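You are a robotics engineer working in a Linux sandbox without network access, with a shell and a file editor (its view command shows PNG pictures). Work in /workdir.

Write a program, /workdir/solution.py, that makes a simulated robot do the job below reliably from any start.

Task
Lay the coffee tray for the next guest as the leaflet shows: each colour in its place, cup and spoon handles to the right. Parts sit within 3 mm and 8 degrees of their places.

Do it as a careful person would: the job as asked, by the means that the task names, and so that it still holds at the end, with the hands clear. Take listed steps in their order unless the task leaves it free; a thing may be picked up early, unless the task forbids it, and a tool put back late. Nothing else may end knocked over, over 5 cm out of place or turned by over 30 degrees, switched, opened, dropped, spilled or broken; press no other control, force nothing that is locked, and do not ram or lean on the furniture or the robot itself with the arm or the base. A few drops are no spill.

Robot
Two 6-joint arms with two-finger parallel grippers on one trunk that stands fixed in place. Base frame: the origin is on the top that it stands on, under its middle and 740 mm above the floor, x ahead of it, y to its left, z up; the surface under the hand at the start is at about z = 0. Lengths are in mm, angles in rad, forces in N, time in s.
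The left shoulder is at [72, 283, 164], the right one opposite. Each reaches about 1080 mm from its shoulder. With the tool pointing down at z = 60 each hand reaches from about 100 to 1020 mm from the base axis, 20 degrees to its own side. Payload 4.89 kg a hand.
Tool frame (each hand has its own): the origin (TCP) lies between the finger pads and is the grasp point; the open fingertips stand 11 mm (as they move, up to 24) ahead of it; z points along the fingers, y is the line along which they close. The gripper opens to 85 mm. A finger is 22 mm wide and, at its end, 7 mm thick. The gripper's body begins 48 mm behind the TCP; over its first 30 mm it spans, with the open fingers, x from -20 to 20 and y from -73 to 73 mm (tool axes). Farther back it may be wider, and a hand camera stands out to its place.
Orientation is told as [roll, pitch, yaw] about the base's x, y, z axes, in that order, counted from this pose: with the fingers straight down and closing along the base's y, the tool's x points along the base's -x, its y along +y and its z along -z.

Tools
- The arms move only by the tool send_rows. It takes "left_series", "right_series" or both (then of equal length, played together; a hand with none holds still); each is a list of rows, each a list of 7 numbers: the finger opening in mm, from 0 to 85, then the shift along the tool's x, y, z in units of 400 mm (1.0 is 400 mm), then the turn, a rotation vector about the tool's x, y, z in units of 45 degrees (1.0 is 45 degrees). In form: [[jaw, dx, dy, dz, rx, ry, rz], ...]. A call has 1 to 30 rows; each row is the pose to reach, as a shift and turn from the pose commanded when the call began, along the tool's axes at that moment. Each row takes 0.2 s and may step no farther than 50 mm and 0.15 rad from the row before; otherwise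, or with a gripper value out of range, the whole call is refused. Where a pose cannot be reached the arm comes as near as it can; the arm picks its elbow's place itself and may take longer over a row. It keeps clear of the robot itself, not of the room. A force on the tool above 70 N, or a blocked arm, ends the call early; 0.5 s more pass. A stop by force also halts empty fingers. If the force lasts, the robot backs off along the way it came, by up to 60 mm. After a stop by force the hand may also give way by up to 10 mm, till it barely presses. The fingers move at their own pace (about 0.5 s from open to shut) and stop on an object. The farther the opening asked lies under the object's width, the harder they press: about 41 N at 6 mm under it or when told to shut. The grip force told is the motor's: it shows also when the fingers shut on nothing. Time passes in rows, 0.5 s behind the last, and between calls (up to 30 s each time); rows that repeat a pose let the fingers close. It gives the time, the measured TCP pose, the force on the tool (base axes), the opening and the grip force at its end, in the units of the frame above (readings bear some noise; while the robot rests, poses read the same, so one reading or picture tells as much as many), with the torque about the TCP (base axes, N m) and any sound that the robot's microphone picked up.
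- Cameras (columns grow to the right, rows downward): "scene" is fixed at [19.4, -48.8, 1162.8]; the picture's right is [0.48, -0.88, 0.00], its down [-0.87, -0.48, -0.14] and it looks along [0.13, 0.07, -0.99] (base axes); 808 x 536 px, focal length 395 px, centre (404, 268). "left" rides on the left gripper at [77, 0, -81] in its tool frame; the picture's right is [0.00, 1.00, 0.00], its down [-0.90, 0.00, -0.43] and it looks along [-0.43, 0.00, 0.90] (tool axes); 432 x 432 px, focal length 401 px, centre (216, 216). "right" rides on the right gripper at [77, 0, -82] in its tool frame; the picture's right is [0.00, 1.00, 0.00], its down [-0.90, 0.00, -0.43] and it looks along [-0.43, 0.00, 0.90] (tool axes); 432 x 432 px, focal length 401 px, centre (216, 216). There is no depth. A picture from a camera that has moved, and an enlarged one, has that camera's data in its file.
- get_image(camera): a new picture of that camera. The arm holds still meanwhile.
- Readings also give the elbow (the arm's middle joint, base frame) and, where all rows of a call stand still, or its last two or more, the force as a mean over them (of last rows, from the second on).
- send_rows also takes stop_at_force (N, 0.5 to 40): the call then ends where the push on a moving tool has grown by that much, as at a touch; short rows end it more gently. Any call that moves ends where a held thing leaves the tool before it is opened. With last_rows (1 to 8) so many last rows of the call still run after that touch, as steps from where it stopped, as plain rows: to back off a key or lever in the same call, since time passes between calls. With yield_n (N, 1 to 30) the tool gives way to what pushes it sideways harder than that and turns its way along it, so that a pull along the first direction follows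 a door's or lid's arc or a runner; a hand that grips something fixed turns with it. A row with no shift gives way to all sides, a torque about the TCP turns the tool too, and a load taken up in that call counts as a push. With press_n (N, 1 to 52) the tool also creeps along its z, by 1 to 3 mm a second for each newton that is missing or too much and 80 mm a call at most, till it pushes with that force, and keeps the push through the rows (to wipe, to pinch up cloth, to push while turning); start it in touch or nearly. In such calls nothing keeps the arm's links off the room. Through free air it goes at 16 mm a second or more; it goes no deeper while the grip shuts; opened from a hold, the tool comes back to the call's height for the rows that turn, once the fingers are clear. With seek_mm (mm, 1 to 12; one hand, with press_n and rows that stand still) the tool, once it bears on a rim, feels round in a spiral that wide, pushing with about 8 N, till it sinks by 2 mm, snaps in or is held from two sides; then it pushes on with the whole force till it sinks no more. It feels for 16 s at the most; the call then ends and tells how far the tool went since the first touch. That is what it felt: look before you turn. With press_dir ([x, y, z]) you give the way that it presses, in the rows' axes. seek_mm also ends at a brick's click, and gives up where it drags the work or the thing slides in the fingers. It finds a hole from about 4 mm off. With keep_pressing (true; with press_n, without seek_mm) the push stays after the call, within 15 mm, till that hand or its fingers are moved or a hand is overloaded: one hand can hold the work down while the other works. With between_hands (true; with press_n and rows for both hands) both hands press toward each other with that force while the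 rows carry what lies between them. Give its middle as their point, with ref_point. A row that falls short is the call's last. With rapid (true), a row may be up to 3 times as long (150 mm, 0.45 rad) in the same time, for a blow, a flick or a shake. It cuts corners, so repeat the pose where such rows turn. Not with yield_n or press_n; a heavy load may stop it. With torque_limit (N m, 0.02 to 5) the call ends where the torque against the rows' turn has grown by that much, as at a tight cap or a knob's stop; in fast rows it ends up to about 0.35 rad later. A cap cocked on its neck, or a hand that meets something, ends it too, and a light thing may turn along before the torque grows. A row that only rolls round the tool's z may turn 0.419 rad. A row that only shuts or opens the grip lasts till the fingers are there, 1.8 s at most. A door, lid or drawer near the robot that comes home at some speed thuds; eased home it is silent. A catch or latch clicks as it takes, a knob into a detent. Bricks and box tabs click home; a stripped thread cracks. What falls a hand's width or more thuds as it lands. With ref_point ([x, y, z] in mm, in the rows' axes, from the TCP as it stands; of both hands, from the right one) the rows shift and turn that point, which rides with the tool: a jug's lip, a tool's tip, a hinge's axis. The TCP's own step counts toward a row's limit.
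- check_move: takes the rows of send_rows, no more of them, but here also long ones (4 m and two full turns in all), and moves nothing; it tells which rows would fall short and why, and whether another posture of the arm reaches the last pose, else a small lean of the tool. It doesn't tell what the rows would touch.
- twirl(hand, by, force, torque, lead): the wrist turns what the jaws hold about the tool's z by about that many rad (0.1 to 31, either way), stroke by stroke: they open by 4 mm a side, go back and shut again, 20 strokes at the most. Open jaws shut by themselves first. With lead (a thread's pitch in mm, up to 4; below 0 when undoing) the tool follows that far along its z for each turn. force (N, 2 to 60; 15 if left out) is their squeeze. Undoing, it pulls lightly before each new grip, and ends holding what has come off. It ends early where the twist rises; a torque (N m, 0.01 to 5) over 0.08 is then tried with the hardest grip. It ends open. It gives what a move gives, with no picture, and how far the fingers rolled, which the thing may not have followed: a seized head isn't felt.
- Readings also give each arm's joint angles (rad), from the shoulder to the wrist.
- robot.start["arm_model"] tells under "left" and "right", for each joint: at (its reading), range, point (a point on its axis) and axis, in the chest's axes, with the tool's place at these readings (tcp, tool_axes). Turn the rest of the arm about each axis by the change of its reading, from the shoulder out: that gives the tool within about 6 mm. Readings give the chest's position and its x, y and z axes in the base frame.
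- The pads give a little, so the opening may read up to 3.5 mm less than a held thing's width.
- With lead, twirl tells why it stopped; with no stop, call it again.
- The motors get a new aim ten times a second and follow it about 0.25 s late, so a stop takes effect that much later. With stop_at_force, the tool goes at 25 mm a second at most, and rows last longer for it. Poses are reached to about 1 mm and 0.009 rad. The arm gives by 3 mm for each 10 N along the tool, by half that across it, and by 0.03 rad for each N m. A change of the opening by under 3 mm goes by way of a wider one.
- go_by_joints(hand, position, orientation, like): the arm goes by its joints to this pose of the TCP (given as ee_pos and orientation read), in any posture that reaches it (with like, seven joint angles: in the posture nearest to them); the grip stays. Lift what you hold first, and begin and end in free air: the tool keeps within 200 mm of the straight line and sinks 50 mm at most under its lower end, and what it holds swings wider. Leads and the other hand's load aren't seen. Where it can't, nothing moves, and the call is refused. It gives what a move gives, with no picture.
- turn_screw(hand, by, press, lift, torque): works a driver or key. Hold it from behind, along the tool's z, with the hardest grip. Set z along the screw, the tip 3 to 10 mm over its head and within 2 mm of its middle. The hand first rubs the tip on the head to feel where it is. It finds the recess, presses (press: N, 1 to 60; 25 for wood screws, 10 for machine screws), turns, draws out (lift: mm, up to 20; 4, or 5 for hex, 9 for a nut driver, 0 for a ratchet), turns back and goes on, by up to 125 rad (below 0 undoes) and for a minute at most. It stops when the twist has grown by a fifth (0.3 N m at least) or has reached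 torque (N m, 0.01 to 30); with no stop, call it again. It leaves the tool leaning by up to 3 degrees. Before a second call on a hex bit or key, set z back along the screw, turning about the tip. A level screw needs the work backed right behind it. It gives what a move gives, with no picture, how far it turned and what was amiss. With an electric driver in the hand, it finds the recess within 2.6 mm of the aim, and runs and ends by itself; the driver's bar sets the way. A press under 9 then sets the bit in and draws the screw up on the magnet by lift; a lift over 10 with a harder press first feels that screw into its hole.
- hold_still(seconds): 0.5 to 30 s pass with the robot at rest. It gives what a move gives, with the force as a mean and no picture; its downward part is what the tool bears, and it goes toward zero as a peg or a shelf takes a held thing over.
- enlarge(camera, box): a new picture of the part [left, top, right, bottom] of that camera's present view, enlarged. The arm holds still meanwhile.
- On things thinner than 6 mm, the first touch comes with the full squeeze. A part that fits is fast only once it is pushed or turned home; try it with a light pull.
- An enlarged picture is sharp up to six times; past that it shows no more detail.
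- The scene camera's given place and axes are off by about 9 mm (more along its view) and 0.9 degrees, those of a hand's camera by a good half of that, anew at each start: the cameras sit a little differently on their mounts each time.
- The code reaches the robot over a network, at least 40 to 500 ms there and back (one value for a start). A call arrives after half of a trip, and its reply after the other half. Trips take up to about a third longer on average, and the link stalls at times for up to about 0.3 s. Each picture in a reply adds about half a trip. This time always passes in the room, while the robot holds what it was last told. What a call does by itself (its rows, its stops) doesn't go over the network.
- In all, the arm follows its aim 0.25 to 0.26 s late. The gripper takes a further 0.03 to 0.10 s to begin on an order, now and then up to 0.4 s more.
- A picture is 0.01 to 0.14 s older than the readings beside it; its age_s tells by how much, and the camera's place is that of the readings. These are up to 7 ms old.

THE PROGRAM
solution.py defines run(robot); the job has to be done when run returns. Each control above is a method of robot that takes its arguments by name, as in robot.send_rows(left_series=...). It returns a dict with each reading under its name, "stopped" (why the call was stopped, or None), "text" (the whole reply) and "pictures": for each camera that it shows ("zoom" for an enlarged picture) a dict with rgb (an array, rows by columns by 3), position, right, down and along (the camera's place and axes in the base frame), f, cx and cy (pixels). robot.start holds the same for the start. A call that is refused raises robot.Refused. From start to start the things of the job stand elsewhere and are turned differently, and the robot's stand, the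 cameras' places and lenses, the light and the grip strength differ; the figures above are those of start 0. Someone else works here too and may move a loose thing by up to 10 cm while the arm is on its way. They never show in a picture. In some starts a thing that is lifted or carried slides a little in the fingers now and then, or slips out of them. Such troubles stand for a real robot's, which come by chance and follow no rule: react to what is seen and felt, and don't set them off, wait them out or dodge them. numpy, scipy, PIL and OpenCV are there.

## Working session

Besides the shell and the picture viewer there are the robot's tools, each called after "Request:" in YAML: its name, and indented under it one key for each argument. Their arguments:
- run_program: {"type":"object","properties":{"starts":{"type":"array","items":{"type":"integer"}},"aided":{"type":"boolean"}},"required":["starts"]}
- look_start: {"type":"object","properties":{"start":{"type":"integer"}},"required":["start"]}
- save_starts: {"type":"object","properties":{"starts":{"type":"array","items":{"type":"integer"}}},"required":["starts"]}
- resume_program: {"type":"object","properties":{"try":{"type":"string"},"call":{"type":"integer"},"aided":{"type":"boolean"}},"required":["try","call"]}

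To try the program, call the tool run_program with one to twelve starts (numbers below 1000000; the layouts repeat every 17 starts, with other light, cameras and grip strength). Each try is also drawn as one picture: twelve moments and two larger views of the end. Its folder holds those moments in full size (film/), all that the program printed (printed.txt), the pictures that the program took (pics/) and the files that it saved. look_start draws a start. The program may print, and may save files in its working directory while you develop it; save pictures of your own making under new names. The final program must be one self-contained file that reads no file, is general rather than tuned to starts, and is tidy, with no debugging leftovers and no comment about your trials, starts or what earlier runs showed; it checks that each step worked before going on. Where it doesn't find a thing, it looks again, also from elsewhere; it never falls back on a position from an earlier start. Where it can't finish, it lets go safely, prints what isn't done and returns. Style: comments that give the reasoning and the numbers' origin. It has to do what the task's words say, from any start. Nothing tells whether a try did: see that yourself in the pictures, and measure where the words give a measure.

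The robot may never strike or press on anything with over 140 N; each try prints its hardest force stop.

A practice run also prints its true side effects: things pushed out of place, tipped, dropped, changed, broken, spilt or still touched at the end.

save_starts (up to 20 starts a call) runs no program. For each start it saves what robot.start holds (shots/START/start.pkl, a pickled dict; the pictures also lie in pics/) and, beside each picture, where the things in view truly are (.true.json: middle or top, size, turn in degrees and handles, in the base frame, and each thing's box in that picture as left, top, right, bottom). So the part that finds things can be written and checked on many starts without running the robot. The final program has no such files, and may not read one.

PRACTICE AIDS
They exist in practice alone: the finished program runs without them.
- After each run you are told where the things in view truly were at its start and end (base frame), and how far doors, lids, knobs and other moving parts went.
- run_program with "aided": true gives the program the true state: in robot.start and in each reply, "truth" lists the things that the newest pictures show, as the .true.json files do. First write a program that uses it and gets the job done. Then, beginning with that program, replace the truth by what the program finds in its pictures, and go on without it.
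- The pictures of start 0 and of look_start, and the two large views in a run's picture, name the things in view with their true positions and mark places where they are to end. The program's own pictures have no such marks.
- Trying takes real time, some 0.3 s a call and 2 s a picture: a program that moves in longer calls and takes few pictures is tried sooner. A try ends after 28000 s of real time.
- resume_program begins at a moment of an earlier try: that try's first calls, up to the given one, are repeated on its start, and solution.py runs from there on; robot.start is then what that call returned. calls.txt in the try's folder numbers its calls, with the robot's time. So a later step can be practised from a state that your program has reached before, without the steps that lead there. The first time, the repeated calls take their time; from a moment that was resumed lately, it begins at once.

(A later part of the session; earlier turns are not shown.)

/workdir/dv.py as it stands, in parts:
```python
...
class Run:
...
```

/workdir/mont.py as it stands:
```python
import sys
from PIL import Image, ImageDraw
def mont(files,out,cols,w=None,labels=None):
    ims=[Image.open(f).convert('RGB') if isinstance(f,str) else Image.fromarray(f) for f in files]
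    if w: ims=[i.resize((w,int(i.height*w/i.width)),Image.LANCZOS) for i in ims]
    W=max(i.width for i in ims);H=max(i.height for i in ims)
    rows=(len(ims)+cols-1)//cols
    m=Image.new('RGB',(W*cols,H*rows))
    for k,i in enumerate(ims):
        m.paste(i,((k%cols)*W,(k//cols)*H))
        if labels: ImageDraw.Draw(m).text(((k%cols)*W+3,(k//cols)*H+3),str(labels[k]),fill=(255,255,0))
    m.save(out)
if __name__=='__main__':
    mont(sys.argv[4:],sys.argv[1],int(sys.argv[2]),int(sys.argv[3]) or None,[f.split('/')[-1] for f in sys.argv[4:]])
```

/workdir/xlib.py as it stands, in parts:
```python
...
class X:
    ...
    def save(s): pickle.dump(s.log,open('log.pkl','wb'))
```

Request:
run_program:
  starts: [130,131,132,133,134,135,136,137,138,139,140,141]
  aided: false

```text
start 130: the program ran to its end; ended at 808 s after 404 calls; force stops 0; side effects: none; picture: runs/027_start130/film.png
truly, at the start (base frame, mm): tea packet middle [378.0, -290.0, 38.0], turned -90.0 degrees; tea packet middle [423.0, -290.0, 38.0], turned -90.0 degrees; tea packet middle [333.0, -290.0, 38.0], turned -90.0 degrees; coffee capsule middle [266.0, -428.0, 15.0], turned -60.0 degrees; coffee capsule middle [491.0, -406.0, 15.0], turned 118.0 degrees; coffee capsule middle [121.0, -95.0, 15.0], turned -90.0 degrees; coffee capsule middle [122.0, -253.0, 15.0], turned -98.0 degrees; milk pot middle [493.0, -257.0, 14.0], turned 41.0 degrees; milk pot middle [182.0, -129.0, 14.0], turned -102.0 degrees; sugar pot middle [524.0, 331.0, 22.0], turned -140.0 degrees; sugar pot lid middle [542.0, 446.0, 14.0], turned 19.0 degrees; espresso cup middle [372.0, 315.0, 28.0], turned -104.0 degrees; espresso cup middle [435.0, 454.0, 28.0], turned 145.0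 degrees; espresso spoon middle [257.0, 313.0, 15.0], turned -90.0 degrees; espresso spoon middle [293.0, 313.0, 15.0], turned -90.0 degrees; leaflet middle [601.0, 43.0, 133.0], turned -93.0 degrees
truly, at the end (base frame, mm): tea packet middle [437.0, 166.0, 52.0], turned -90.0 degrees; coffee capsule middle [367.0, 23.0, 24.0], turned -82.0 degrees; milk pot middle [353.0, -102.0, 23.0], turned 71.0 degrees; milk pot middle [353.0, -46.0, 23.0], turned -121.0 degrees; sugar pot middle [421.0, -85.0, 31.0], turned 174.0 degrees; sugar pot lid middle [421.0, -84.0, 60.0], turned -42.0 degrees; espresso cup middle [294.0, 63.0, 37.0], turned -90.0 degrees; espresso spoon middle [302.0, -68.0, 28.0], turned -90.0 degrees; espresso spoon middle [270.0, -69.0, 28.0], turned -90.0 degrees
The tray is laid.
real 1435 cpu 179 views 83 rss 237

start 131: the program ran to its end; ended at 774 s after 413 calls; force stops 0; side effects: none; picture: runs/027_start131/film.png
truly, at the start (base frame, mm): tea packet middle [378.0, -390.0, 38.0], turned -90.0 degrees; tea packet middle [423.0, -390.0, 38.0], turned -90.0 degrees; tea packet middle [333.0, -390.0, 38.0], turned -90.0 degrees; coffee capsule middle [521.0, -407.0, 15.0], turned -95.0 degrees; coffee capsule middle [178.0, -529.0, 15.0], turned -148.0 degrees; coffee capsule middle [512.0, -470.0, 15.0], turned 101.0 degrees; milk pot middle [130.0, -42.0, 14.0], turned 11.0 degrees; milk pot middle [304.0, -499.0, 14.0], turned -115.0 degrees; sugar pot middle [153.0, 253.0, 22.0], turned -47.0 degrees; sugar pot lid middle [551.0, 261.0, 14.0], turned -136.0 degrees; espresso cup middle [437.0, 197.0, 28.0], turned -67.0 degrees; espresso cup middle [234.0, 367.0, 28.0], turned 148.0 degrees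; espresso spoon middle [257.0, 213.0, 15.0], turned -90.0 degrees; leaflet middle [614.0, -126.0, 133.0], turned -90.0 degrees; coffee tray middle [356.0, -60.0, 19.0], turned -90.0 degrees
truly, at the end (base frame, mm): tea packet middle [439.0, 67.0, 52.0], turned -90.0 degrees; coffee capsule middle [369.0, 81.0, 24.0], turned -36.0 degrees; coffee capsule middle [368.0, 27.0, 24.0], turned -29.0 degrees; coffee capsule middle [368.0, -24.0, 24.0], turned 147.0 degrees; coffee capsule middle [368.0, -76.0, 24.0], turned 89.0 degrees; milk pot middle [353.0, -146.0, 23.0], turned -19.0 degrees; milk pot middle [353.0, -200.0, 23.0], turned -56.0 degrees; sugar pot middle [422.0, -186.0, 31.0], turned -47.0 degrees; sugar pot lid middle [423.0, -186.0, 60.0], turned 179.0 degrees; espresso cup middle [294.0, 59.0, 37.0], turned -90.0 degrees; espresso cup middle [294.0, -36.0, 37.0], turned -90.0 degrees; espresso spoon middle [304.0, -167.0, 28.0], turned -90.0 degrees; espresso spoon middle [270.0, -168.0, 28.0], turned -90.0 degrees
The tray is laid.
real 1403 cpu 177 views 90 rss 240

start 132: the program ran to its end; ended at 699 s after 389 calls; force stops 0; side effects: none; picture: runs/027_start132/film.png
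truly, at the start (base frame, mm): tea packet middle [378.0, -390.0, 38.0], turned -90.0 degrees; tea packet middle [423.0, -390.0, 38.0], turned -90.0 degrees; tea packet middle [333.0, -390.0, 38.0], turned -90.0 degrees; coffee capsule middle [393.0, -481.0, 15.0], turned 84.0 degrees; coffee capsule middle [444.0, -311.0, 15.0], turned -68.0 degrees; coffee capsule middle [562.0, -449.0, 15.0], turned -166.0 degrees; coffee capsule middle [262.0, -319.0, 15.0], turned -139.0 degrees; milk pot middle [538.0, -369.0, 14.0], turned -71.0 degrees; milk pot middle [185.0, -224.0, 14.0], turned -85.0 degrees; sugar pot middle [88.0, 101.0, 22.0], turned -49.0 degrees; sugar pot lid middle [489.0, 271.0, 14.0], turned 37.0 degrees; espresso cup middle [391.0, 210.0, 28.0], turned -76.0 degrees; espresso cup middle [298.0, 384.0, 28.0], turned -177.0 degrees; espresso spoon middle [257.0, 213.0, 15.0], turned -90.0 degrees; espresso spoon middle [293.0, 213.0, 15.0], turned -90.0 degrees; leaflet middle [621.0, -75.0, 133.0], turned -91.0 degrees
truly, at the end (base frame, mm): tea packet middle [439.0, 69.0, 52.0], turned -90.0 degrees; tea packet middle [438.0, -4.0, 52.0], turned -90.0 degrees; tea packet middle [438.0, -75.0, 52.0], turned -90.0 degrees; coffee capsule middle [369.0, 81.0, 24.0], turned 160.0 degrees; coffee capsule middle [369.0, 28.0, 24.0], turned -23.0 degrees; coffee capsule middle [368.0, -24.0, 24.0], turned -122.0 degrees; coffee capsule middle [368.0, -75.0, 24.0], turned -124.0 degrees; milk pot middle [354.0, -200.0, 23.0], turned -26.0 degrees; milk pot middle [353.0, -144.0, 23.0], turned -101.0 degrees; sugar pot middle [422.0, -185.0, 31.0], turned -18.0 degrees; sugar pot lid middle [423.0, -185.0, 60.0], turned -7.0 degrees; espresso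 cup middle [294.0, -36.0, 37.0], turned -90.0 degrees; espresso cup middle [294.0, 59.0, 37.0], turned -90.0 degrees; espresso spoon middle [305.0, -167.0, 28.0], turned -90.0 degrees; espresso spoon middle [272.0, -166.0, 28.0], turned -90.0 degrees
The tray is laid.
real 1308 cpu 163 views 79 rss 238

start 133: the program ran to its end; ended at 2821 s after 900 calls; force stops 0; side effects: none; picture: runs/027_start133/film.png
truly, at the start (base frame, mm): tea packet middle [378.0, -290.0, 38.0], turned -90.0 degrees; tea packet middle [333.0, -290.0, 38.0], turned -90.0 degrees; coffee capsule middle [163.0, -47.0, 15.0], turned 77.0 degrees; coffee capsule middle [190.0, -119.0, 15.0], turned 30.0 degrees; coffee capsule middle [451.0, -200.0, 15.0], turned 106.0 degrees; coffee capsule middle [41.0, -265.0, 15.0], turned 77.0 degrees; milk pot middle [177.0, -200.0, 14.0], turned 133.0 degrees; sugar pot middle [434.0, 308.0, 22.0], turned -91.0 degrees; sugar pot lid middle [579.0, 321.0, 14.0], turned -95.0 degrees; espresso cup middle [361.0, 303.0, 28.0], turned -94.0 degrees; espresso cup middle [545.0, 461.0, 28.0], turned 144.0 degrees; espresso spoon middle [257.0, 313.0, 15.0], turned -90.0 degrees; espresso spoon middle [293.0, 313.0, 15.0], turned -90.0 degrees; leaflet middle [594.0, 42.0, 133.0], turned -91.0 degrees; lamp shade middle [438.0, 625.0, 54.0], turned -90.0 degrees; coffee tray middle [356.0, 40.0, 19.0], turned -90.0 degrees
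truly, at the end (base frame, mm): tea packet middle [438.0, 168.0, 52.0], turned -90.0 degrees; coffee capsule middle [368.0, 24.0, 24.0], turned 61.0 degrees; milk pot middle [352.0, -45.0, 23.0], turned -56.0 degrees; milk pot middle [352.0, -100.0, 23.0], turned 135.0 degrees; sugar pot middle [421.0, -85.0, 31.0], turned 174.0 degrees; sugar pot lid middle [421.0, -85.0, 60.0], turned -139.0 degrees; espresso cup middle [294.0, 159.0, 37.0], turned -90.0 degrees; espresso cup middle [294.0, 64.0, 37.0], turned -90.0 degrees; espresso spoon middle [304.0, -66.0, 28.0], turned -90.0 degrees; espresso spoon middle [272.0, -68.0, 28.0], turned -90.0 degrees; light bulb middle [278.0, 775.0, 36.0], turned -90.0 degrees
The tray is laid.
real 4778 cpu 1268 views 229 rss 405

start 134: the program ran to its end; ended at 753 s after 398 calls; force stops 0; side effects: none; picture: runs/027_start134/film.png
truly, at the start (base frame, mm): tea packet middle [278.0, -290.0, 38.0], turned -90.0 degrees; tea packet middle [323.0, -290.0, 38.0], turned -90.0 degrees; coffee capsule middle [462.0, -252.0, 15.0], turned 56.0 degrees; coffee capsule middle [377.0, -425.0, 15.0], turned -29.0 degrees; coffee capsule middle [401.0, -320.0, 15.0], turned -90.0 degrees; milk pot middle [72.0, -210.0, 14.0], turned -125.0 degrees; milk pot middle [86.0, -283.0, 14.0], turned -34.0 degrees; sugar pot middle [445.0, 382.0, 22.0], turned 163.0 degrees; sugar pot lid middle [42.0, 283.0, 14.0], turned 87.0 degrees; espresso cup middle [311.0, 304.0, 28.0], turned -114.0 degrees; espresso cup middle [203.0, 438.0, 28.0], turned 61.0 degrees; espresso spoon middle [157.0, 313.0, 15.0], turned -90.0 degrees; espresso spoon middle [193.0, 313.0, 15.0], turned -90.0 degrees; leaflet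 middle [508.0, 26.0, 133.0], turned -91.0 degrees; coffee tray middle [256.0, 40.0, 19.0], turned -90.0 degrees
truly, at the end (base frame, mm): coffee capsule middle [268.0, 179.0, 24.0], turned 107.0 degrees; coffee capsule middle [267.0, 129.0, 24.0], turned 12.0 degrees; coffee capsule middle [268.0, 75.0, 24.0], turned 30.0 degrees; coffee capsule middle [268.0, 24.0, 24.0], turned -43.0 degrees; milk pot middle [254.0, -44.0, 23.0], turned -169.0 degrees; milk pot middle [254.0, -100.0, 23.0], turned -64.0 degrees; sugar pot middle [322.0, -84.0, 31.0], turned 103.0 degrees; sugar pot lid middle [323.0, -85.0, 60.0], turned 133.0 degrees; espresso cup middle [194.0, 64.0, 37.0], turned -90.0 degrees; espresso cup middle [194.0, 159.0, 37.0], turned -91.0 degrees; espresso spoon middle [204.0, -67.0, 28.0], turned -89.0 degrees; espresso spoon middle [172.0, -67.0, 28.0], turned -90.0 degrees
The tray is laid.
real 1363 cpu 169 views 84 rss 239

start 135: the program ran to its end; ended at 723 s after 404 calls; force stops 0; side effects: none; picture: runs/027_start135/film.png
truly, at the start (base frame, mm): tea packet middle [378.0, -340.0, 38.0], turned -90.0 degrees; tea packet middle [423.0, -340.0, 38.0], turned -90.0 degrees; tea packet middle [333.0, -340.0, 38.0], turned -90.0 degrees; coffee capsule middle [528.0, -348.0, 15.0], turned 94.0 degrees; coffee capsule middle [115.0, -250.0, 15.0], turned 127.0 degrees; coffee capsule middle [99.0, -41.0, 15.0], turned -7.0 degrees; milk pot middle [236.0, -429.0, 14.0], turned 97.0 degrees; milk pot middle [391.0, -471.0, 14.0], turned -93.0 degrees; sugar pot middle [161.0, 155.0, 22.0], turned 85.0 degrees; sugar pot lid middle [528.0, 342.0, 14.0], turned -156.0 degrees; espresso cup middle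 [394.0, 253.0, 28.0], turned 86.0 degrees; espresso cup middle [392.0, 376.0, 28.0], turned -56.0 degrees; espresso spoon middle [257.0, 263.0, 15.0], turned -90.0 degrees; espresso spoon middle [293.0, 263.0, 15.0], turned -90.0 degrees; leaflet middle [592.0, 25.0, 133.0], turned -92.0 degrees; coffee tray middle [356.0, -10.0, 19.0], turned -90.0 degrees
truly, at the end (base frame, mm): tea packet middle [438.0, 119.0, 52.0], turned -90.0 degrees; coffee capsule middle [367.0, -26.0, 24.0], turned -68.0 degrees; milk pot middle [353.0, -94.0, 23.0], turned 126.0 degrees; milk pot middle [354.0, -150.0, 23.0], turned -33.0 degrees; sugar pot middle [421.0, -134.0, 31.0], turned 100.0 degrees; sugar pot lid middle [421.0, -134.0, 60.0], turned 158.0 degrees; espresso cup middle [295.0, 14.0, 37.0], turned -90.0 degrees; espresso spoon middle [305.0, -117.0, 28.0], turned -90.0 degrees; espresso spoon middle [271.0, -117.0, 28.0], turned -90.0 degrees
The tray is laid.
real 1356 cpu 183 views 84 rss 237

start 136: the program ran to its end; ended at 819 s after 433 calls; force stops 0; side effects: none; picture: runs/027_start136/film.png
truly, at the start (base frame, mm): tea packet middle [328.0, -240.0, 38.0], turned -90.0 degrees; tea packet middle [373.0, -240.0, 38.0], turned -90.0 degrees; tea packet middle [283.0, -240.0, 38.0], turned -90.0 degrees; coffee capsule middle [427.0, -286.0, 15.0], turned -105.0 degrees; coffee capsule middle [194.0, -186.0, 15.0], turned 5.0 degrees; coffee capsule middle [389.0, -139.0, 15.0], turned -18.0 degrees; milk pot middle [170.0, -253.0, 14.0], turned -43.0 degrees; milk pot middle [316.0, -344.0, 14.0], turned -136.0 degrees; sugar pot middle [3.0, 207.0, 22.0], turned -48.0 degrees; sugar pot lid middle [454.0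, 467.0, 14.0], turned -20.0 degrees; espresso cup middle [401.0, 358.0, 28.0], turned -53.0 degrees; espresso spoon middle [207.0, 363.0, 15.0], turned -90.0 degrees; opal tube middle [348.0, 825.0, 45.0], turned -90.0 degrees; lamp shade middle [388.0, 675.0, 54.0], turned -90.0 degrees; light bulb middle [228.0, 825.0, 36.0], turned -90.0 degrees; leaflet middle [587.0, 950.0, 133.0], turned -90.0 degrees
truly, at the end (base frame, mm): tea packet middle [388.0, 218.0, 52.0], turned -90.0 degrees; tea packet middle [388.0, 145.0, 52.0], turned -90.0 degrees; tea packet middle [387.0, 74.0, 52.0], turned -90.0 degrees; coffee capsule middle [318.0, 229.0, 24.0], turned -133.0 degrees; coffee capsule middle [319.0, 178.0, 24.0], turned -61.0 degrees; coffee capsule middle [318.0, 125.0, 24.0], turned 6.0 degrees; coffee capsule middle [319.0, 74.0, 24.0], turned -3.0 degrees; milk pot middle [304.0, 6.0, 23.0], turned -57.0 degrees; milk pot middle [303.0, -49.0, 23.0], turned -124.0 degrees; sugar pot middle [372.0, -35.0, 31.0], turned -4.0 degrees; sugar pot lid middle [372.0, -35.0, 60.0], turned -80.0 degrees; espresso cup middle [244.0, 114.0, 37.0], turned -90.0 degrees; espresso cup middle [244.0, 209.0, 37.0], turned -90.0 degrees; espresso spoon middle [254.0, -16.0, 28.0], turned -90.0 degrees; espresso spoon middle [221.0, -16.0, 28.0], turned -90.0 degrees; opal tube middle [348.0, 825.0, 45.0], turned -90.0 degrees
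The tray is laid.
real 1442 cpu 184 views 107 rss 241

start 137: the program ran to its end; ended at 728 s after 398 calls; force stops 0; side effects: none; picture: runs/027_start137/film.png
truly, at the start (base frame, mm): tea packet middle [328.0, -340.0, 38.0], turned -90.0 degrees; tea packet middle [373.0, -340.0, 38.0], turned -90.0 degrees; tea packet middle [283.0, -340.0, 38.0], turned -90.0 degrees; coffee capsule middle [347.0, -257.0, 15.0], turned -38.0 degrees; coffee capsule middle [465.0, -417.0, 15.0], turned 7.0 degrees; coffee capsule middle [417.0, -299.0, 15.0], turned -156.0 degrees; coffee capsule middle [219.0, -371.0, 15.0], turned -98.0 degrees; milk pot middle [76.0, -213.0, 14.0], turned -177.0 degrees; sugar pot middle [279.0, 373.0, 22.0], turned 167.0 degrees; espresso cup middle [472.0, 262.0, 28.0], turned -30.0 degrees; espresso spoon middle [207.0, 263.0, 15.0], turned -90.0 degrees; espresso spoon middle [243.0, 263.0, 15.0], turned -90.0 degrees; leaflet middle [573.0, -24.0, 133.0], turned -88.0 degrees; coffee tray middle [306.0, -10.0, 19.0], turned -90.0 degrees
truly, at the end (base frame, mm): tea packet middle [389.0, 118.0, 52.0], turned -90.0 degrees; tea packet middle [389.0, 46.0, 52.0], turned -90.0 degrees; tea packet middle [387.0, -26.0, 52.0], turned -90.0 degrees; coffee capsule middle [318.0, 131.0, 24.0], turned -8.0 degrees; coffee capsule middle [318.0, 78.0, 24.0], turned 67.0 degrees; coffee capsule middle [318.0, 26.0, 24.0], turned -110.0 degrees; coffee capsule middle [318.0, -26.0, 24.0], turned -24.0 degrees; milk pot middle [304.0, -150.0, 23.0], turned -85.0 degrees; milk pot middle [303.0, -95.0, 23.0], turned 138.0 degrees; sugar pot middle [373.0, -136.0, 31.0], turned 121.0 degrees; sugar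 pot lid middle [372.0, -136.0, 60.0], turned 85.0 degrees; espresso cup middle [244.0, 109.0, 37.0], turned -90.0 degrees; espresso cup middle [244.0, 14.0, 37.0], turned -90.0 degrees; espresso spoon middle [254.0, -117.0, 28.0], turned -90.0 degrees; espresso spoon middle [221.0, -117.0, 28.0], turned -90.0 degrees
The tray is laid.
real 1338 cpu 169 views 86 rss 241

start 138: the program ran to its end; ended at 1034 s after 515 calls; force stops 0; side effects: none; picture: runs/027_start138/film.png
truly, at the start (base frame, mm): tea packet middle [378.0, -290.0, 38.0], turned -90.0 degrees; tea packet middle [423.0, -290.0, 38.0], turned -90.0 degrees; tea packet middle [333.0, -290.0, 38.0], turned -90.0 degrees; coffee capsule middle [419.0, -428.0, 15.0], turned 133.0 degrees; coffee capsule middle [92.0, -209.0, 15.0], turned -143.0 degrees; coffee capsule middle [165.0, 100.0, 15.0], turned -138.0 degrees; coffee capsule middle [573.0, -304.0, 15.0], turned -171.0 degrees; milk pot middle [285.0, -364.0, 14.0], turned 129.0 degrees; milk pot middle [257.0, -230.0, 14.0], turned 4.0 degrees; espresso cup middle [363.0, 282.0, 28.0], turned -86.0 degrees; espresso cup middle [400.0, 417.0, 28.0], turned -123.0 degrees; espresso spoon middle [257.0, 313.0, 15.0], turned -90.0 degrees; espresso spoon middle [293.0, 313.0, 15.0], turned -90.0 degrees; leaflet middle [629.0, -14.0, 133.0], turned -88.0 degrees; coffee tray middle [356.0, 40.0, 19.0], turned -90.0 degrees
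truly, at the end (base frame, mm): tea packet middle [439.0, 169.0, 52.0], turned -90.0 degrees; tea packet middle [438.0, 97.0, 52.0], turned -90.0 degrees; tea packet middle [438.0, 23.0, 52.0], turned -89.0 degrees; coffee capsule middle [369.0, 181.0, 24.0], turned -166.0 degrees; coffee capsule middle [369.0, 129.0, 24.0], turned -160.0 degrees; coffee capsule middle [368.0, 77.0, 24.0], turned -107.0 degrees; coffee capsule middle [369.0, 25.0, 24.0], turned -127.0 degrees; milk pot middle [354.0, -99.0, 23.0], turned 159.0 degrees; milk pot middle [353.0, -44.0, 23.0], turned 4.0 degrees; sugar pot middle [422.0, -84.0, 31.0], turned 68.0 degrees; sugar pot lid middle [422.0, -84.0, 60.0], turned -178.0 degrees; espresso cup middle [294.0, 159.0, 37.0], turned -90.0 degrees; espresso cup middle [294.0, 64.0, 37.0], turned -90.0 degrees; espresso spoon middle [303.0, -67.0, 28.0], turned -90.0 degrees; espresso spoon middle [271.0, -67.0, 28.0], turned -90.0 degrees; light bulb middle [278.0, 775.0, 36.0], turned -90.0 degrees
The tray is laid.
real 2036 cpu 499 views 131 rss 276

start 139: the program ran to its end; ended at 813 s after 398 calls; force stops 0; side effects: none; picture: runs/027_start139/film.png
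truly, at the start (base frame, mm): tea packet middle [378.0, -290.0, 38.0], turned -90.0 degrees; tea packet middle [423.0, -290.0, 38.0], turned -90.0 degrees; tea packet middle [333.0, -290.0, 38.0], turned -90.0 degrees; coffee capsule middle [532.0, -224.0, 15.0], turned 125.0 degrees; coffee capsule middle [128.0, 11.0, 15.0], turned -22.0 degrees; coffee capsule middle [236.0, -226.0, 15.0], turned -161.0 degrees; coffee capsule middle [521.0, -302.0, 15.0], turned -22.0 degrees; milk pot middle [235.0, -340.0, 14.0], turned 134.0 degrees; milk pot middle [490.0, -406.0, 14.0], turned -155.0 degrees; sugar pot middle [574.0, 305.0, 22.0], turned -6.0 degrees; sugar pot lid middle [478.0, 370.0, 14.0], turned -106.0 degrees; espresso cup middle [369.0, 354.0, 28.0], turned 77.0 degrees; espresso cup middle [460.0, 469.0, 28.0], turned 129.0 degrees; espresso spoon middle [257.0, 313.0, 15.0], turned -90.0 degrees; espresso spoon middle [293.0, 313.0, 15.0], turned -90.0 degrees; leaflet middle [626.0, 42.0, 133.0], turned -90.0 degrees
truly, at the end (base frame, mm): tea packet middle [437.0, 167.0, 52.0], turned -90.0 degrees; tea packet middle [437.0, 95.0, 52.0], turned -90.0 degrees; tea packet middle [437.0, 23.0, 52.0], turned -90.0 degrees; coffee capsule middle [367.0, 180.0, 24.0], turned 157.0 degrees; coffee capsule middle [368.0, 128.0, 24.0], turned -32.0 degrees; coffee capsule middle [366.0, 76.0, 24.0], turned -147.0 degrees; coffee capsule middle [367.0, 23.0, 24.0], turned 26.0 degrees; milk pot middle [352.0, -44.0, 23.0], turned 149.0 degrees; milk pot middle [353.0, -101.0, 23.0], turned -110.0 degrees; sugar pot middle [420.0, -85.0, 31.0], turned 8.0 degrees; sugar pot lid middle [421.0, -85.0, 60.0], turned -165.0 degrees; espresso cup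 middle [292.0, 158.0, 37.0], turned -90.0 degrees; espresso cup middle [293.0, 64.0, 37.0], turned -90.0 degrees; espresso spoon middle [302.0, -67.0, 28.0], turned -90.0 degrees; espresso spoon middle [271.0, -67.0, 28.0], turned -90.0 degrees
The tray is laid.
real 1480 cpu 189 views 81 rss 238

start 140: the program ran to its end; ended at 721 s after 396 calls; force stops 0; side effects: none; picture: runs/027_start140/film.png
truly, at the start (base frame, mm): tea packet middle [378.0, -340.0, 38.0], turned -90.0 degrees; tea packet middle [423.0, -340.0, 38.0], turned -90.0 degrees; tea packet middle [333.0, -340.0, 38.0], turned -90.0 degrees; coffee capsule middle [342.0, -488.0, 15.0], turned -27.0 degrees; coffee capsule middle [197.0, -312.0, 15.0], turned 18.0 degrees; coffee capsule middle [518.0, -348.0, 15.0], turned 32.0 degrees; milk pot middle [134.0, -226.0, 14.0], turned 133.0 degrees; milk pot middle [286.0, -259.0, 14.0], turned -98.0 degrees; sugar pot middle [552.0, 283.0, 22.0], turned -5.0 degrees; sugar pot lid middle [394.0, 343.0, 14.0], turned -11.0 degrees; espresso cup middle [441.0, 250.0, 28.0], turned -82.0 degrees; espresso cup middle [280.0, 395.0, 28.0], turned -45.0 degrees; espresso spoon middle [257.0, 263.0, 15.0], turned -90.0 degrees; espresso spoon middle [293.0, 263.0, 15.0], turned -90.0 degrees; leaflet middle [604.0, 9.0, 133.0], turned -86.0 degrees; coffee tray middle [356.0, -10.0, 19.0], turned -90.0 degrees
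truly, at the end (base frame, mm): tea packet middle [436.0, 119.0, 52.0], turned -90.0 degrees; tea packet middle [438.0, 47.0, 52.0], turned -90.0 degrees; tea packet middle [437.0, -26.0, 52.0], turned -90.0 degrees; coffee capsule middle [367.0, 130.0, 24.0], turned -2.0 degrees; coffee capsule middle [368.0, 78.0, 24.0], turned 48.0 degrees; coffee capsule middle [367.0, 26.0, 24.0], turned 63.0 degrees; coffee capsule middle [368.0, -25.0, 24.0], turned 61.0 degrees; milk pot middle [354.0, -95.0, 23.0], turned 103.0 degrees; milk pot middle [354.0, -150.0, 23.0], turned -68.0 degrees; sugar pot middle [422.0, -134.0, 31.0], turned -21.0 degrees; sugar pot lid middle [422.0, -134.0, 60.0], turned -56.0 degrees; espresso cup middle [294.0, 14.0, 37.0], turned -90.0 degrees; espresso cup middle [293.0, 109.0, 37.0], turned -90.0 degrees; espresso spoon middle [303.0, -117.0, 28.0], turned -90.0 degrees; espresso spoon middle [271.0, -117.0, 28.0], turned -90.0 degrees
The tray is laid.
real 1344 cpu 171 views 84 rss 240

start 141: the program ran to its end; ended at 707 s after 402 calls; force stops 0; side effects: none; picture: runs/027_start141/film.png
truly, at the start (base frame, mm): tea packet middle [378.0, -290.0, 38.0], turned -90.0 degrees; tea packet middle [423.0, -290.0, 38.0], turned -90.0 degrees; tea packet middle [333.0, -290.0, 38.0], turned -90.0 degrees; coffee capsule middle [419.0, -212.0, 15.0], turned -19.0 degrees; coffee capsule middle [139.0, -90.0, 15.0], turned 168.0 degrees; coffee capsule middle [154.0, -156.0, 15.0], turned 84.0 degrees; milk pot middle [195.0, -254.0, 14.0], turned -164.0 degrees; milk pot middle [414.0, -414.0, 14.0], turned -176.0 degrees; sugar pot middle [147.0, 149.0, 22.0], turned -96.0 degrees; sugar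 pot lid middle [512.0, 274.0, 14.0], turned -20.0 degrees; espresso cup middle [434.0, 338.0, 28.0], turned -95.0 degrees; espresso cup middle [368.0, 449.0, 28.0], turned -108.0 degrees; espresso spoon middle [257.0, 313.0, 15.0], turned -90.0 degrees; espresso spoon middle [293.0, 313.0, 15.0], turned -90.0 degrees; leaflet middle [602.0, -23.0, 133.0], turned -85.0 degrees; coffee tray middle [356.0, 40.0, 19.0], turned -90.0 degrees
truly, at the end (base frame, mm): tea packet middle [434.0, 168.0, 52.0], turned -90.0 degrees; tea packet middle [435.0, 96.0, 52.0], turned -89.0 degrees; tea packet middle [436.0, 25.0, 52.0], turned -89.0 degrees; coffee capsule middle [365.0, 180.0, 24.0], turned 12.0 degrees; coffee capsule middle [365.0, 127.0, 24.0], turned 155.0 degrees; coffee capsule middle [365.0, 75.0, 24.0], turned 70.0 degrees; coffee capsule middle [365.0, 23.0, 24.0], turned -74.0 degrees; milk pot middle [350.0, -46.0, 23.0], turned -163.0 degrees; milk pot middle [353.0, -101.0, 23.0], turned -131.0 degrees; sugar pot middle [420.0, -85.0, 31.0], turned -81.0 degrees; sugar pot lid middle [421.0, -85.0, 60.0], turned -64.0 degrees; espresso cup middle [291.0, 62.0, 37.0], turned -90.0 degrees; espresso cup middle [290.0, 158.0, 37.0], turned -90.0 degrees; espresso spoon middle [303.0, -68.0, 28.0], turned -90.0 degrees; espresso spoon middle [269.0, -69.0, 28.0], turned -89.0 degrees
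The tray is laid.
real 1287 cpu 167 views 86 rss 239
```

```bash
cd /workdir; python3 sm.py 70 runs/027_start133 | cut -c1-170;  python3 sm.py 22 runs/027_start138 runs/027_start141 runs/027_start136 | cut -c1-170; python3 sm.py 8 runs/027_start13[0124579] runs/027_start140 | cut -c1-150
```

```text
##### runs/027_start133 setup 184.7 end 2821.1 seeks 1 refused 6
cap1| 314.3 close 50 0.0 0.0 [163.33 -46.69 0. ] [0. 0.] -90.1
cap1| 314.3 MISHAP! it is not where it was seen
cap1| 321.3 seen 51 capsule 0.88 [188.01 16.95]
mil2| 574.9 MISHAP! stopped in row 10 (right hand): the held thing left the tool
mil2| 580.9 seen 68 milk pot 0.91 [ 240.63 -207.52]
mil2| 580.9 lead 68 0.91 [ 240.63 -207.52 14.3 ] 0
mil2| 611.2 examined 69 70 0.88 [ 240.8 -207.42 0. ] [ 0. -0. 0.]
sugt| 695.4 MISHAP! stopped in row 11 (left hand): the held thing left the tool
sugt| 701.3 lead 75 0.4 [390.28 248.1 34. ] 90
sugt| 739.0 examined 76 77 0.59 [391.05 235.65 14.93] [ -0. 1. -42.]
sugt| 755.2 lead 75 0.25 [404.46 289.93 34. ] 90
sugt| 764.1 examined 79 80 0.21 [415.84 272.84 43. ] [179. 90. 0.]
sugt| 764.1 lead 75 0.23 [452.21 123.33 34. ] 90
sugt| 793.4 examined 81 82 0.08 [428.14 92.74 43. ] [ 0. 90. 0.]
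sugt| 820.2 plan left False 39.7 [-51. 17. -38.]
sugt| 828.5 MISHAP! the grip missed
sugt| 835.3 lead 84 0.5 [406.8 257.6 34. ] 90
sugt| 869.9 examined 85 86 0.16 [382.55 239.95 54.56] [166. 80. 88.]
sugt| 869.9 lead 84 0.29 [434.9 243.72 34. ] 90
sugt| 887.6 examined 87 88 0.36 [413.6 253.9 54.49] [-177. -9. -168.]
sugt| 887.6 lead 84 0.26 [371.49 262.64 34. ] 90
sugt| 910.8 examined 89 90 0.09 [359.66 267.55 61.5 ] [-90. 90. 0.]
sugt|1081.0 lead 105 0.46 [407.18 255.06 34. ] 90
sugt|1119.6 examined 106 107 0.12 [382.86 267.45 43. ] [-90. 90. 0.]
sugt|1119.6 lead 105 0.31 [382.82 248.29 34. ] 90
sugt|1149.8 examined 108 109 0.39 [412.38 271.97 19.38] [-89. 77. 8.]
sugt|1149.8 lead 105 0.29 [430.57 242.49 34. ] 90
sugt|1174.3 examined 110 111 0.64 [415.48 278. 25. ] [-102. 90. 0.]
sugt|1208.6 lead 113 0.51 [411.19 257.94 34. ] 90
sugt|1247.1 examined 114 115 0.67 [406.22 235.58 25. ] [79. 90. 0.]
sugt|1265.0 lead 113 0.37 [376.43 256.65 34. ] 90
sugt|1273.9 examined 117 118 0.22 [383.75 267.88 53.49] [-164. 64. -77.]
sugt|1273.9 lead 113 0.24 [416.34 300.79 34. ] 90
sugt|1295.3 examined 119 120 0.26 [422.96 321.89 25. ] [-102. 90. 0.]
sugt|1295.3 lead 113 0.23 [436.94 250.22 34. ] 90
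sugt|1312.2 examined 121 122 0.37 [424.42 252.7 51.31] [-179. -29. -171.]
sugt|1312.2 MISHAP neither hand can grip it
sugt|1342.0 lead 123 0.5 [411.59 257.99 34. ] 90
sugt|1380.5 examined 124 125 0.63 [406.43 235.83 25. ] [79. 90. 0.]
sugt|1397.1 lead 123 0.35 [377.05 255.44 34. ] 90
sugt|1406.0 examined 127 128 0.32 [419.36 267.71 44.49] [ 176. -22. -138.]
sugt|1406.0 lead 123 0.26 [416.71 300.58 34. ] 90
sugt|1426.9 examined 129 130 0.27 [422.75 321.73 25. ] [-102. 90. 0.]
sugt|1426.9 MISHAP neither hand can grip it
sugt|1660.2 lead 146 0.23 [ 341.98 -272.58 34. ] 90
sugt|1691.1 examined 147 148 0.08 [ 349.68 -294.02 61.5 ] [91. 90. 0.]
sugt|2132.3 lead 164 0.5 [411.91 257.06 34. ] 90
sugt|2160.4 examined 165 166 0.64 [406.51 235.69 25. ] [80. 90. 0.]
sugt|2173.2 lead 164 0.36 [376.32 255.74 34. ] 90
sugt|2182.0 examined 168 169 0.19 [385.78 267.58 55.65] [-1. 81. 89.]
sugt|2182.0 lead 164 0.25 [436.95 250.47 34. ] 90
sugt|2199.2 examined 170 171 0.72 [407.15 235.65 25. ] [79. 90. 0.]
sugt|2216.3 lead 164 0.23 [397.41 206.98 34. ] 90
sugt|2225.1 examined 173 174 0.06 [376.72 190.62 43. ] [ 0. 90. 0.]
sugt|2225.1 MISHAP neither hand can grip it
sugt|2253.1 lead 175 0.55 [412.5 257.6 34. ] 90
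sugt|2284.4 examined 176 177 0.35 [429.03 277.64 43. ] [-98. 90. 0.]
sugt|2284.4 lead 175 0.4 [384.19 256.31 34. ] 90
sugt|2301.9 examined 178 179 0.61 [406.45 235.06 25. ] [78. 90. 0.]
sugt|2314.6 MISHAP neither hand can grip it
cup1|2358.8 held 183 0.44 [ 0.25 -0.24 -0.17] [ 0. 0. -0.] 52.5
cup2|2422.1 held 187 0.49 [ 0.11 -0.29 1.03] [ 0. 0. -0.] 52.7
spo1|2458.9 held 190 0.85 [-1.5 0.37 5.59] [ 0. -0. -0.] 8.0
sugt|2551.7 plan left False 40.2 [-87. -43. -21.]
sugt|2563.2 MISHAP! it cannot be laid as it is held
sugt|2582.3 set down [137.4 35.6 33. ] 90
sugt|2590.3 lead 203 0.57 [133.27 60.05 34. ] 90
sugt|2625.2 examined 204 205 0.66 [133.19 83.48 23.55] [179. 53. -91.]
lidd|2714.1 held 211 0.65 [-0.13 -0.58 3.75] [-0. -0. -0.] 16.5
revw|2731.3 TRAY MOVED [-0.35 -2.69] -0.03
... 4 more
##### runs/027_start138 setup 263.5 end 1033.9 seeks 3 refused 0
| 107.2 gone 23 spoon [292.97 313.73]
cap2| 420.6 MISHAP! stopped in row 14 (right hand): the held thing left the tool
cap2| 425.5 seen 79 capsule 0.75 [127.12 -76.63]
cap2| 425.5 lead 79 0.75 [127.12 -76.63 14.3 ] 0
cap2| 451.2 examined 80 81 0.78 [127. -76.9 0. ] [-2. -0. 0.]
cap2| 504.3 laid capsule 2 84 0.93 0.17 [0.59 0.04] 0.0
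cap4| 593.8 held 90 0.47 [0.19 0.2 0.31] [0. 0. 0.] 27.7
sugt| 708.7 held 99 0.9 [-12.93 0.2 7.76] [ 0. -0. 0.] 48.9
cup2| 823.0 MISHAP! stopped in row 1 (left hand): the held thing left the tool
cup2| 827.9 seen 111 cup 0.85 [406.19 427.37]
cup2| 827.9 lead 111 0.85 [400.91 417.66 27.85] 0
cup2| 864.3 examined 112 113 0.71 [406.3 427.41 0. ] [-124. -0. 0.]
spo1| 965.2 held 119 0.91 [ 0.66 0.07 -3.75] [ 0. 0. -0.] 8.2
##### runs/027_start141 setup 143.0 end 707.2 seeks 2 refused 0
cap2| 328.0 TRAY MOVED [-2.78 -0.68] 0.65
mil2| 454.6 tray 0.52 [-0.01 0.45] 0.82
cup2| 612.0 held 71 0.49 [ 0.12 -0.31 -0.56] [ 0. 0. -0.] 52.6
##### runs/027_start136 setup 168.1 end 819.0 seeks 2 refused 0
mil2| 505.1 close 74 0.0 0.0 [ 316.83 -344.34 0. ] [0. 0.] -90.0
mil2| 505.1 MISHAP! it is not where it was seen
mil2| 510.8 seen 75 milk pot 0.82 [ 229.02 -304.02]
cup1| 663.7 held 87 0.33 [-0.79 0.46 0.01] [-0. 0. -0.] 52.6
cup2| 709.1 held 91 0.45 [-0.03 0.46 0.45] [ 0. -0. -0.] 52.8
##### runs/027_start130 setup 147.0 end 807.9 seeks 2 refused 0
tea1| 202.9 laid tea packet 1 30 0.89 0.87 [-0.63 -1.88] 0.0
cup2| 689.6 held 67 0.76 [ 1.58 -0.06 7.22] [0. 3.8 0. ] 53.2
##### runs/027_start131 setup 144.9 end 774.0 seeks 2 refused 0
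tea2| 197.9 held 37 0.85 [-0.03 0.81 4.09] [ 0. -0. -0.] 8.7
cap4| 364.7 close 51 0.0 0.0 [ 152.6 -316.4 0. ] [0. 0.] -90.0
cap4| 364.7 MISHAP! it is not where it was seen
cap4| 377.0 seen 52 capsule 0.73 [ 177.85 -393.02]
cap4| 419.9 held 54 0.69 [-3.31 0.74 2.65] [-0. -0. 0.] 26.8
cup2| 648.3 held 74 0.78 [-10.57 0.13 -4.47] [ 0. -9. -0.] 52.9
##### runs/027_start132 setup 141.5 end 698.6 seeks 1 refused 0

##### runs/027_start134 setup 152.2 end 752.8 seeks 0 refused 0
tea1| 175.7 held 31 0.85 [-0.18 0.2 4.61] [ 0. 0. -0.] 8.8
cap2| 320.1 held 43 0.7 [-0.87 0.08 3.82] [-0. -0. 0.] 25.9
mil1| 430.1 close 51 0.62 0.29 [ 71.41 -212.29 0. ] [-0.16 -1.8 ] -90.0
##### runs/027_start135 setup 134.0 end 723.0 seeks 2 refused 0
tea1| 157.9 held 28 0.82 [ 0.02 -0.11 -3.63] [ 0. -0. 0.] 8.7
tea3| 225.5 laid tea packet 3 35 0.85 0.29 [-0.41 -0.07] 0.3
cap4| 390.8 seek [-2.32 -1.63 3.37]
mil1| 403.2 close 48 0.0 0.0 [ 236.19 -428.6 0. ] [0. 0.] -90.0
mil1| 403.2 MISHAP! it is not where it was seen
mil1| 408.1 seen 49 milk pot 0.92 [ 279.21 -347.94]
cup1| 565.5 held 64 0.49 [-0.26 -0.3 0.64] [ 0. -0. -0.] 52.6
cup2| 622.6 held 68 0.42 [ 0.02 -0.63 -0.04] [-0. 0. -0.] 52.6
##### runs/027_start137 setup 143.8 end 728.1 seeks 2 refused 0
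tea2| 198.4 held 36 0.77 [ 0.02 -0. 5.05] [ 0. 0. -0.] 8.9
##### runs/027_start139 setup 150.0 end 813.1 seeks 3 refused 0
tea1| 174.2 held 27 0.8 [-0.08 -0.31 8.72] [ 0. -0. 0.] 9.0
cap2| 339.7 seek [0.13 2.09 4.57]
mil2| 506.7 tray 0.5 [0.39 0.29] 0.08
cup1| 640.7 held 62 0.42 [0.03 0.77 0.45] [ 0. -0. 0.] 52.6
##### runs/027_start140 setup 142.1 end 721.0 seeks 2 refused 0
```

View /workdir/runs/027_start133/film.png

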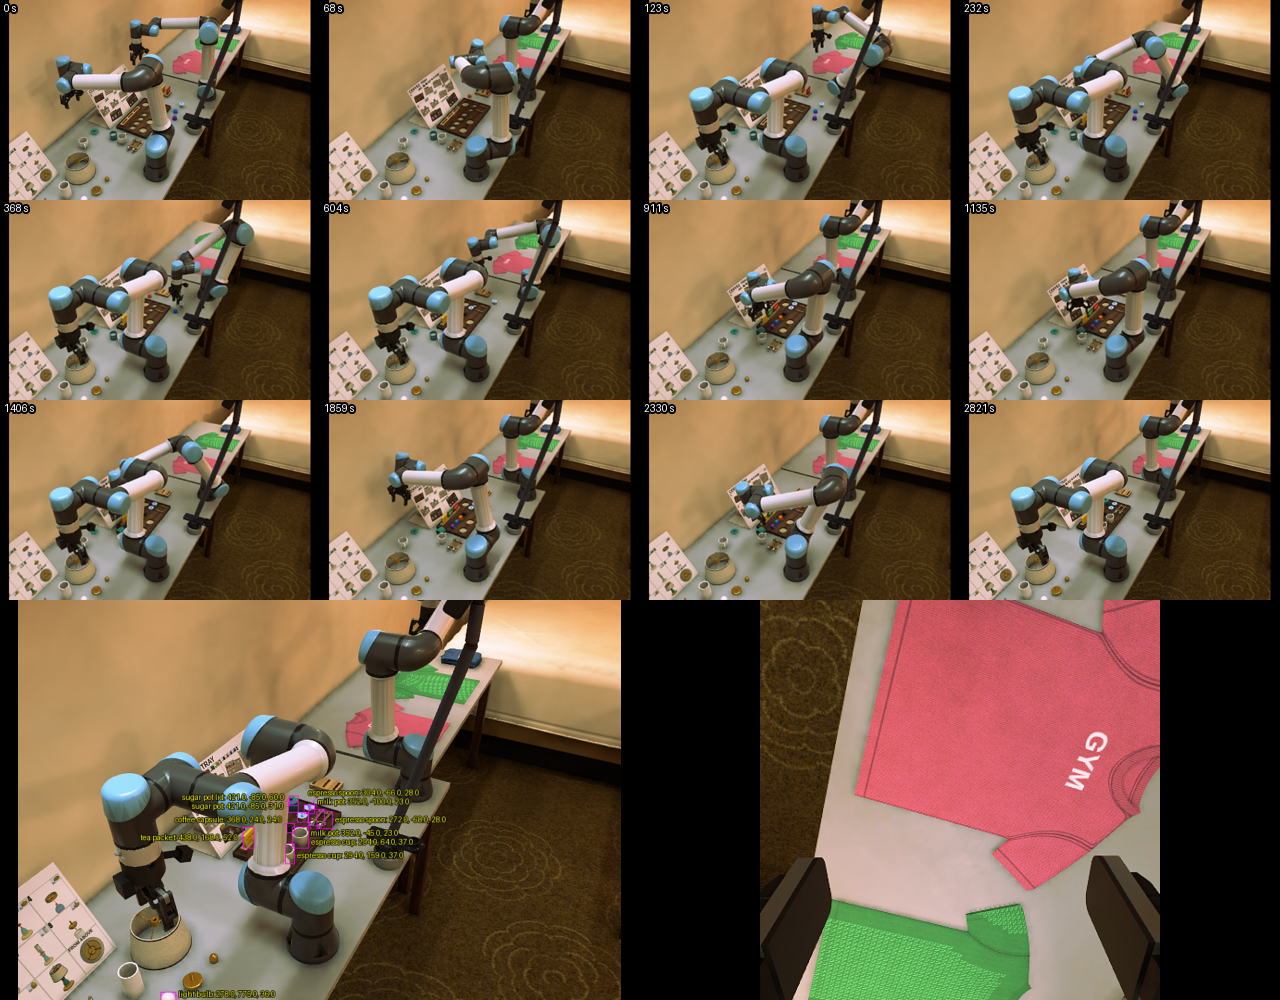

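```bash
cd /workdir && cat > t62.py <<'EOF'
from dv import *
import sys
from PIL import Image
r=Run(sys.argv[1]);ii=[int(a) for a in sys.argv[3:]]
ims=[]
for i in ii:
    im=cv2.resize(r.views[i]['picture']['rgb'],(400,400));cv2.putText(im,str(i),(5,20),0,.7,(255,255,0),2);ims.append(im)
while len(ims)%4: ims.append(ims[0]*0)
Image.fromarray(np.vstack([np.hstack(ims[k:k+4]) for k in range(0,len(ims),4)])).save(sys.argv[2])
EOF
python3 t62.py runs/027_start133 v/p133.png 75 76 77 83 84 85 86 114 115 202 204 205; grep -n -A28 "== sugar pot" runs/027_start133/dev.txt | cut -c1-200 | head -90
```

```text
173: 658.4 == sugar pot
174- 658.4    checkpoint 293
175- 672.5 plan left True 0.1 [-15.  -0.   0.]
176- 674.9   close 74 0.77 0.66 [433.76 308.67   0.  ] [0.76 0.46] -90.1 
177- 681.8   grip 48.6 [-0.14  0.38 -0.5 ]
178- 695.4    call 305 send_rows STOPPED stopped in row 11 (left hand): the held thing left the tool; the commanded pose is now the measured one
179- 695.4 MISHAP! stopped in row 11 (left hand): the held thing left the tool; the commanded pose is now the measured one
180- 701.3    lead 75 0.4 [390.28 248.1   34.  ] 90
181- 739.0      stray ['0.62 t42 z-2', '0.46 t149 z-4', '0.45 t138 z-4', '0.44 t137 z-5']
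182- 739.0    examined 76 77 0.59 [391.05 235.65  14.93] [ -0.   1. -42.] 
183- 755.2    pot end 78 False
184- 755.2    lead 75 0.25 [404.46 289.93  34.  ] 90
185- 764.1      stray ['0.21 t90 z18', '0.21 t41 z-3', '0.21 t180 z18', '0.20 t0 z10']
186- 764.1    examined 79 80 0.21 [415.84 272.84  43.  ] [179.  90.   0.] 
187- 764.1    lead 75 0.23 [452.21 123.33  34.  ] 90
188- 793.4      stray ['0.29 t90 z18', '0.27 t90 z36', '0.26 t90 z0', '0.25 t90 z0']
189- 793.4    examined 81 82 0.08 [428.14  92.74  43.  ] [ 0. 90.  0.] 
190- 793.4 MISHAP stopped in row 11 (left hand): the held thing left the tool; the commanded pose is now the measured one
191- 820.2 plan left False 39.7 [-51.  17. -38.]
192- 822.0   close 83 0.79 0.51 [391.45 264.45  47.18] [-0.12 -0.53] 179.2 
193- 828.5   grip 42.3 [-0.06  0.44  0.92]
194- 828.5 MISHAP! the grip missed
195- 835.3    lead 84 0.5 [406.8 257.6  34. ] 90
196- 869.9      stray ['0.25 t90 z30', '0.25 t89 z30', '0.24 t91 z31', '0.23 t94 z30']
197- 869.9    examined 85 86 0.16 [382.55 239.95  54.56] [166.  80.  88.] 
198- 869.9    lead 84 0.29 [434.9  243.72  34.  ] 90
199- 887.6      stray ['0.38 t165 z6', '0.37 t169 z5', '0.35 t174 z2', '0.35 t174 z1']
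200- 887.6    examined 87 88 0.36 [413.6  253.9   54.49] [-177.   -9. -168.] 
201- 887.6    lead 84 0.26 [371.49 262.64  34.  ] 90
--
353:2532.8 == sugar pot
354-2532.8    checkpoint 780
355-2551.7 plan left False 40.2 [-87. -43. -21.]
356-2553.9   close 202 0.76 0.37 [415.66 278.48  25.  ] [0.46 0.71] -101.3 
357-2561.2   grip 49.1 [ 0.58  0.55 -0.18]
358-2563.2 MISHAP! it cannot be laid as it is held
359-2582.3   set down [137.4  35.6  33. ] 90
360-2590.3    lead 203 0.57 [133.27  60.05  34.  ] 90
361-2625.2      stray ['0.68 t91 z-2', '0.67 t91 z-1', '0.62 t94 z-5', '0.62 t94 z-5']
362-2625.2    examined 204 205 0.66 [133.19  83.48  23.55] [179.  53. -91.] 
363-2639.1    pot end 206 False
364-2639.1 MISHAP it cannot be laid as it is held
365-2644.7 plan left True 9.4 [-99.  53. -11.]
366-2646.9   close 207 0.79 0.75 [133.19  83.21  23.55] [ 0.   -0.28] 179.0 
367-2654.3   grip 49.7 [ 0.36  0.13 -1.34]
368-2665.5      in hand 0.69 [ 0.2  0.1 -0.9] -0.0 | 0.78 [ 1.  -0.6 -0.9] 0.5 |
369-2665.5   held 208 0.69 [0.43 0.15 0.75] [-0. -0. -0.] 48.7 
370-2665.5   tray 0.86 [-0.2   0.19] -0.08
371-2670.3   over [-0.52  0.02 12.2 ] [-0.18  0.01 11.74]
372-2673.5   down True [-0.42 -0.18 -0.4 ]
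373-2680.7   tray 0.98 [-0.12 -0.12] -0.05
374-2680.7   laid sugar pot 209 0.92 0.87 [-0.97  0.02] -0.0 
375-2680.7 == lid
376-2680.7    checkpoint 830
377-2692.1 plan left True 0.1 [-15.  -0.   0.]
378-2695.2   close 210 0.84 0.8 [579.15 321.36   0.  ] [0.4  0.83] -90.1 
379-2700.8   grip 16.5 [-0.36 -0.37 -0.71]
380-2714.1      in hand 0.65 [-0.4 -0.4 -3.8] -0.0 | 0.63 [-0.5 -0.3 -3.6] 0.4 |
381-2714.1   held 211 0.65 [-0.13 -0.58  3.75] [-0. -0. -0.] 16.5 
```

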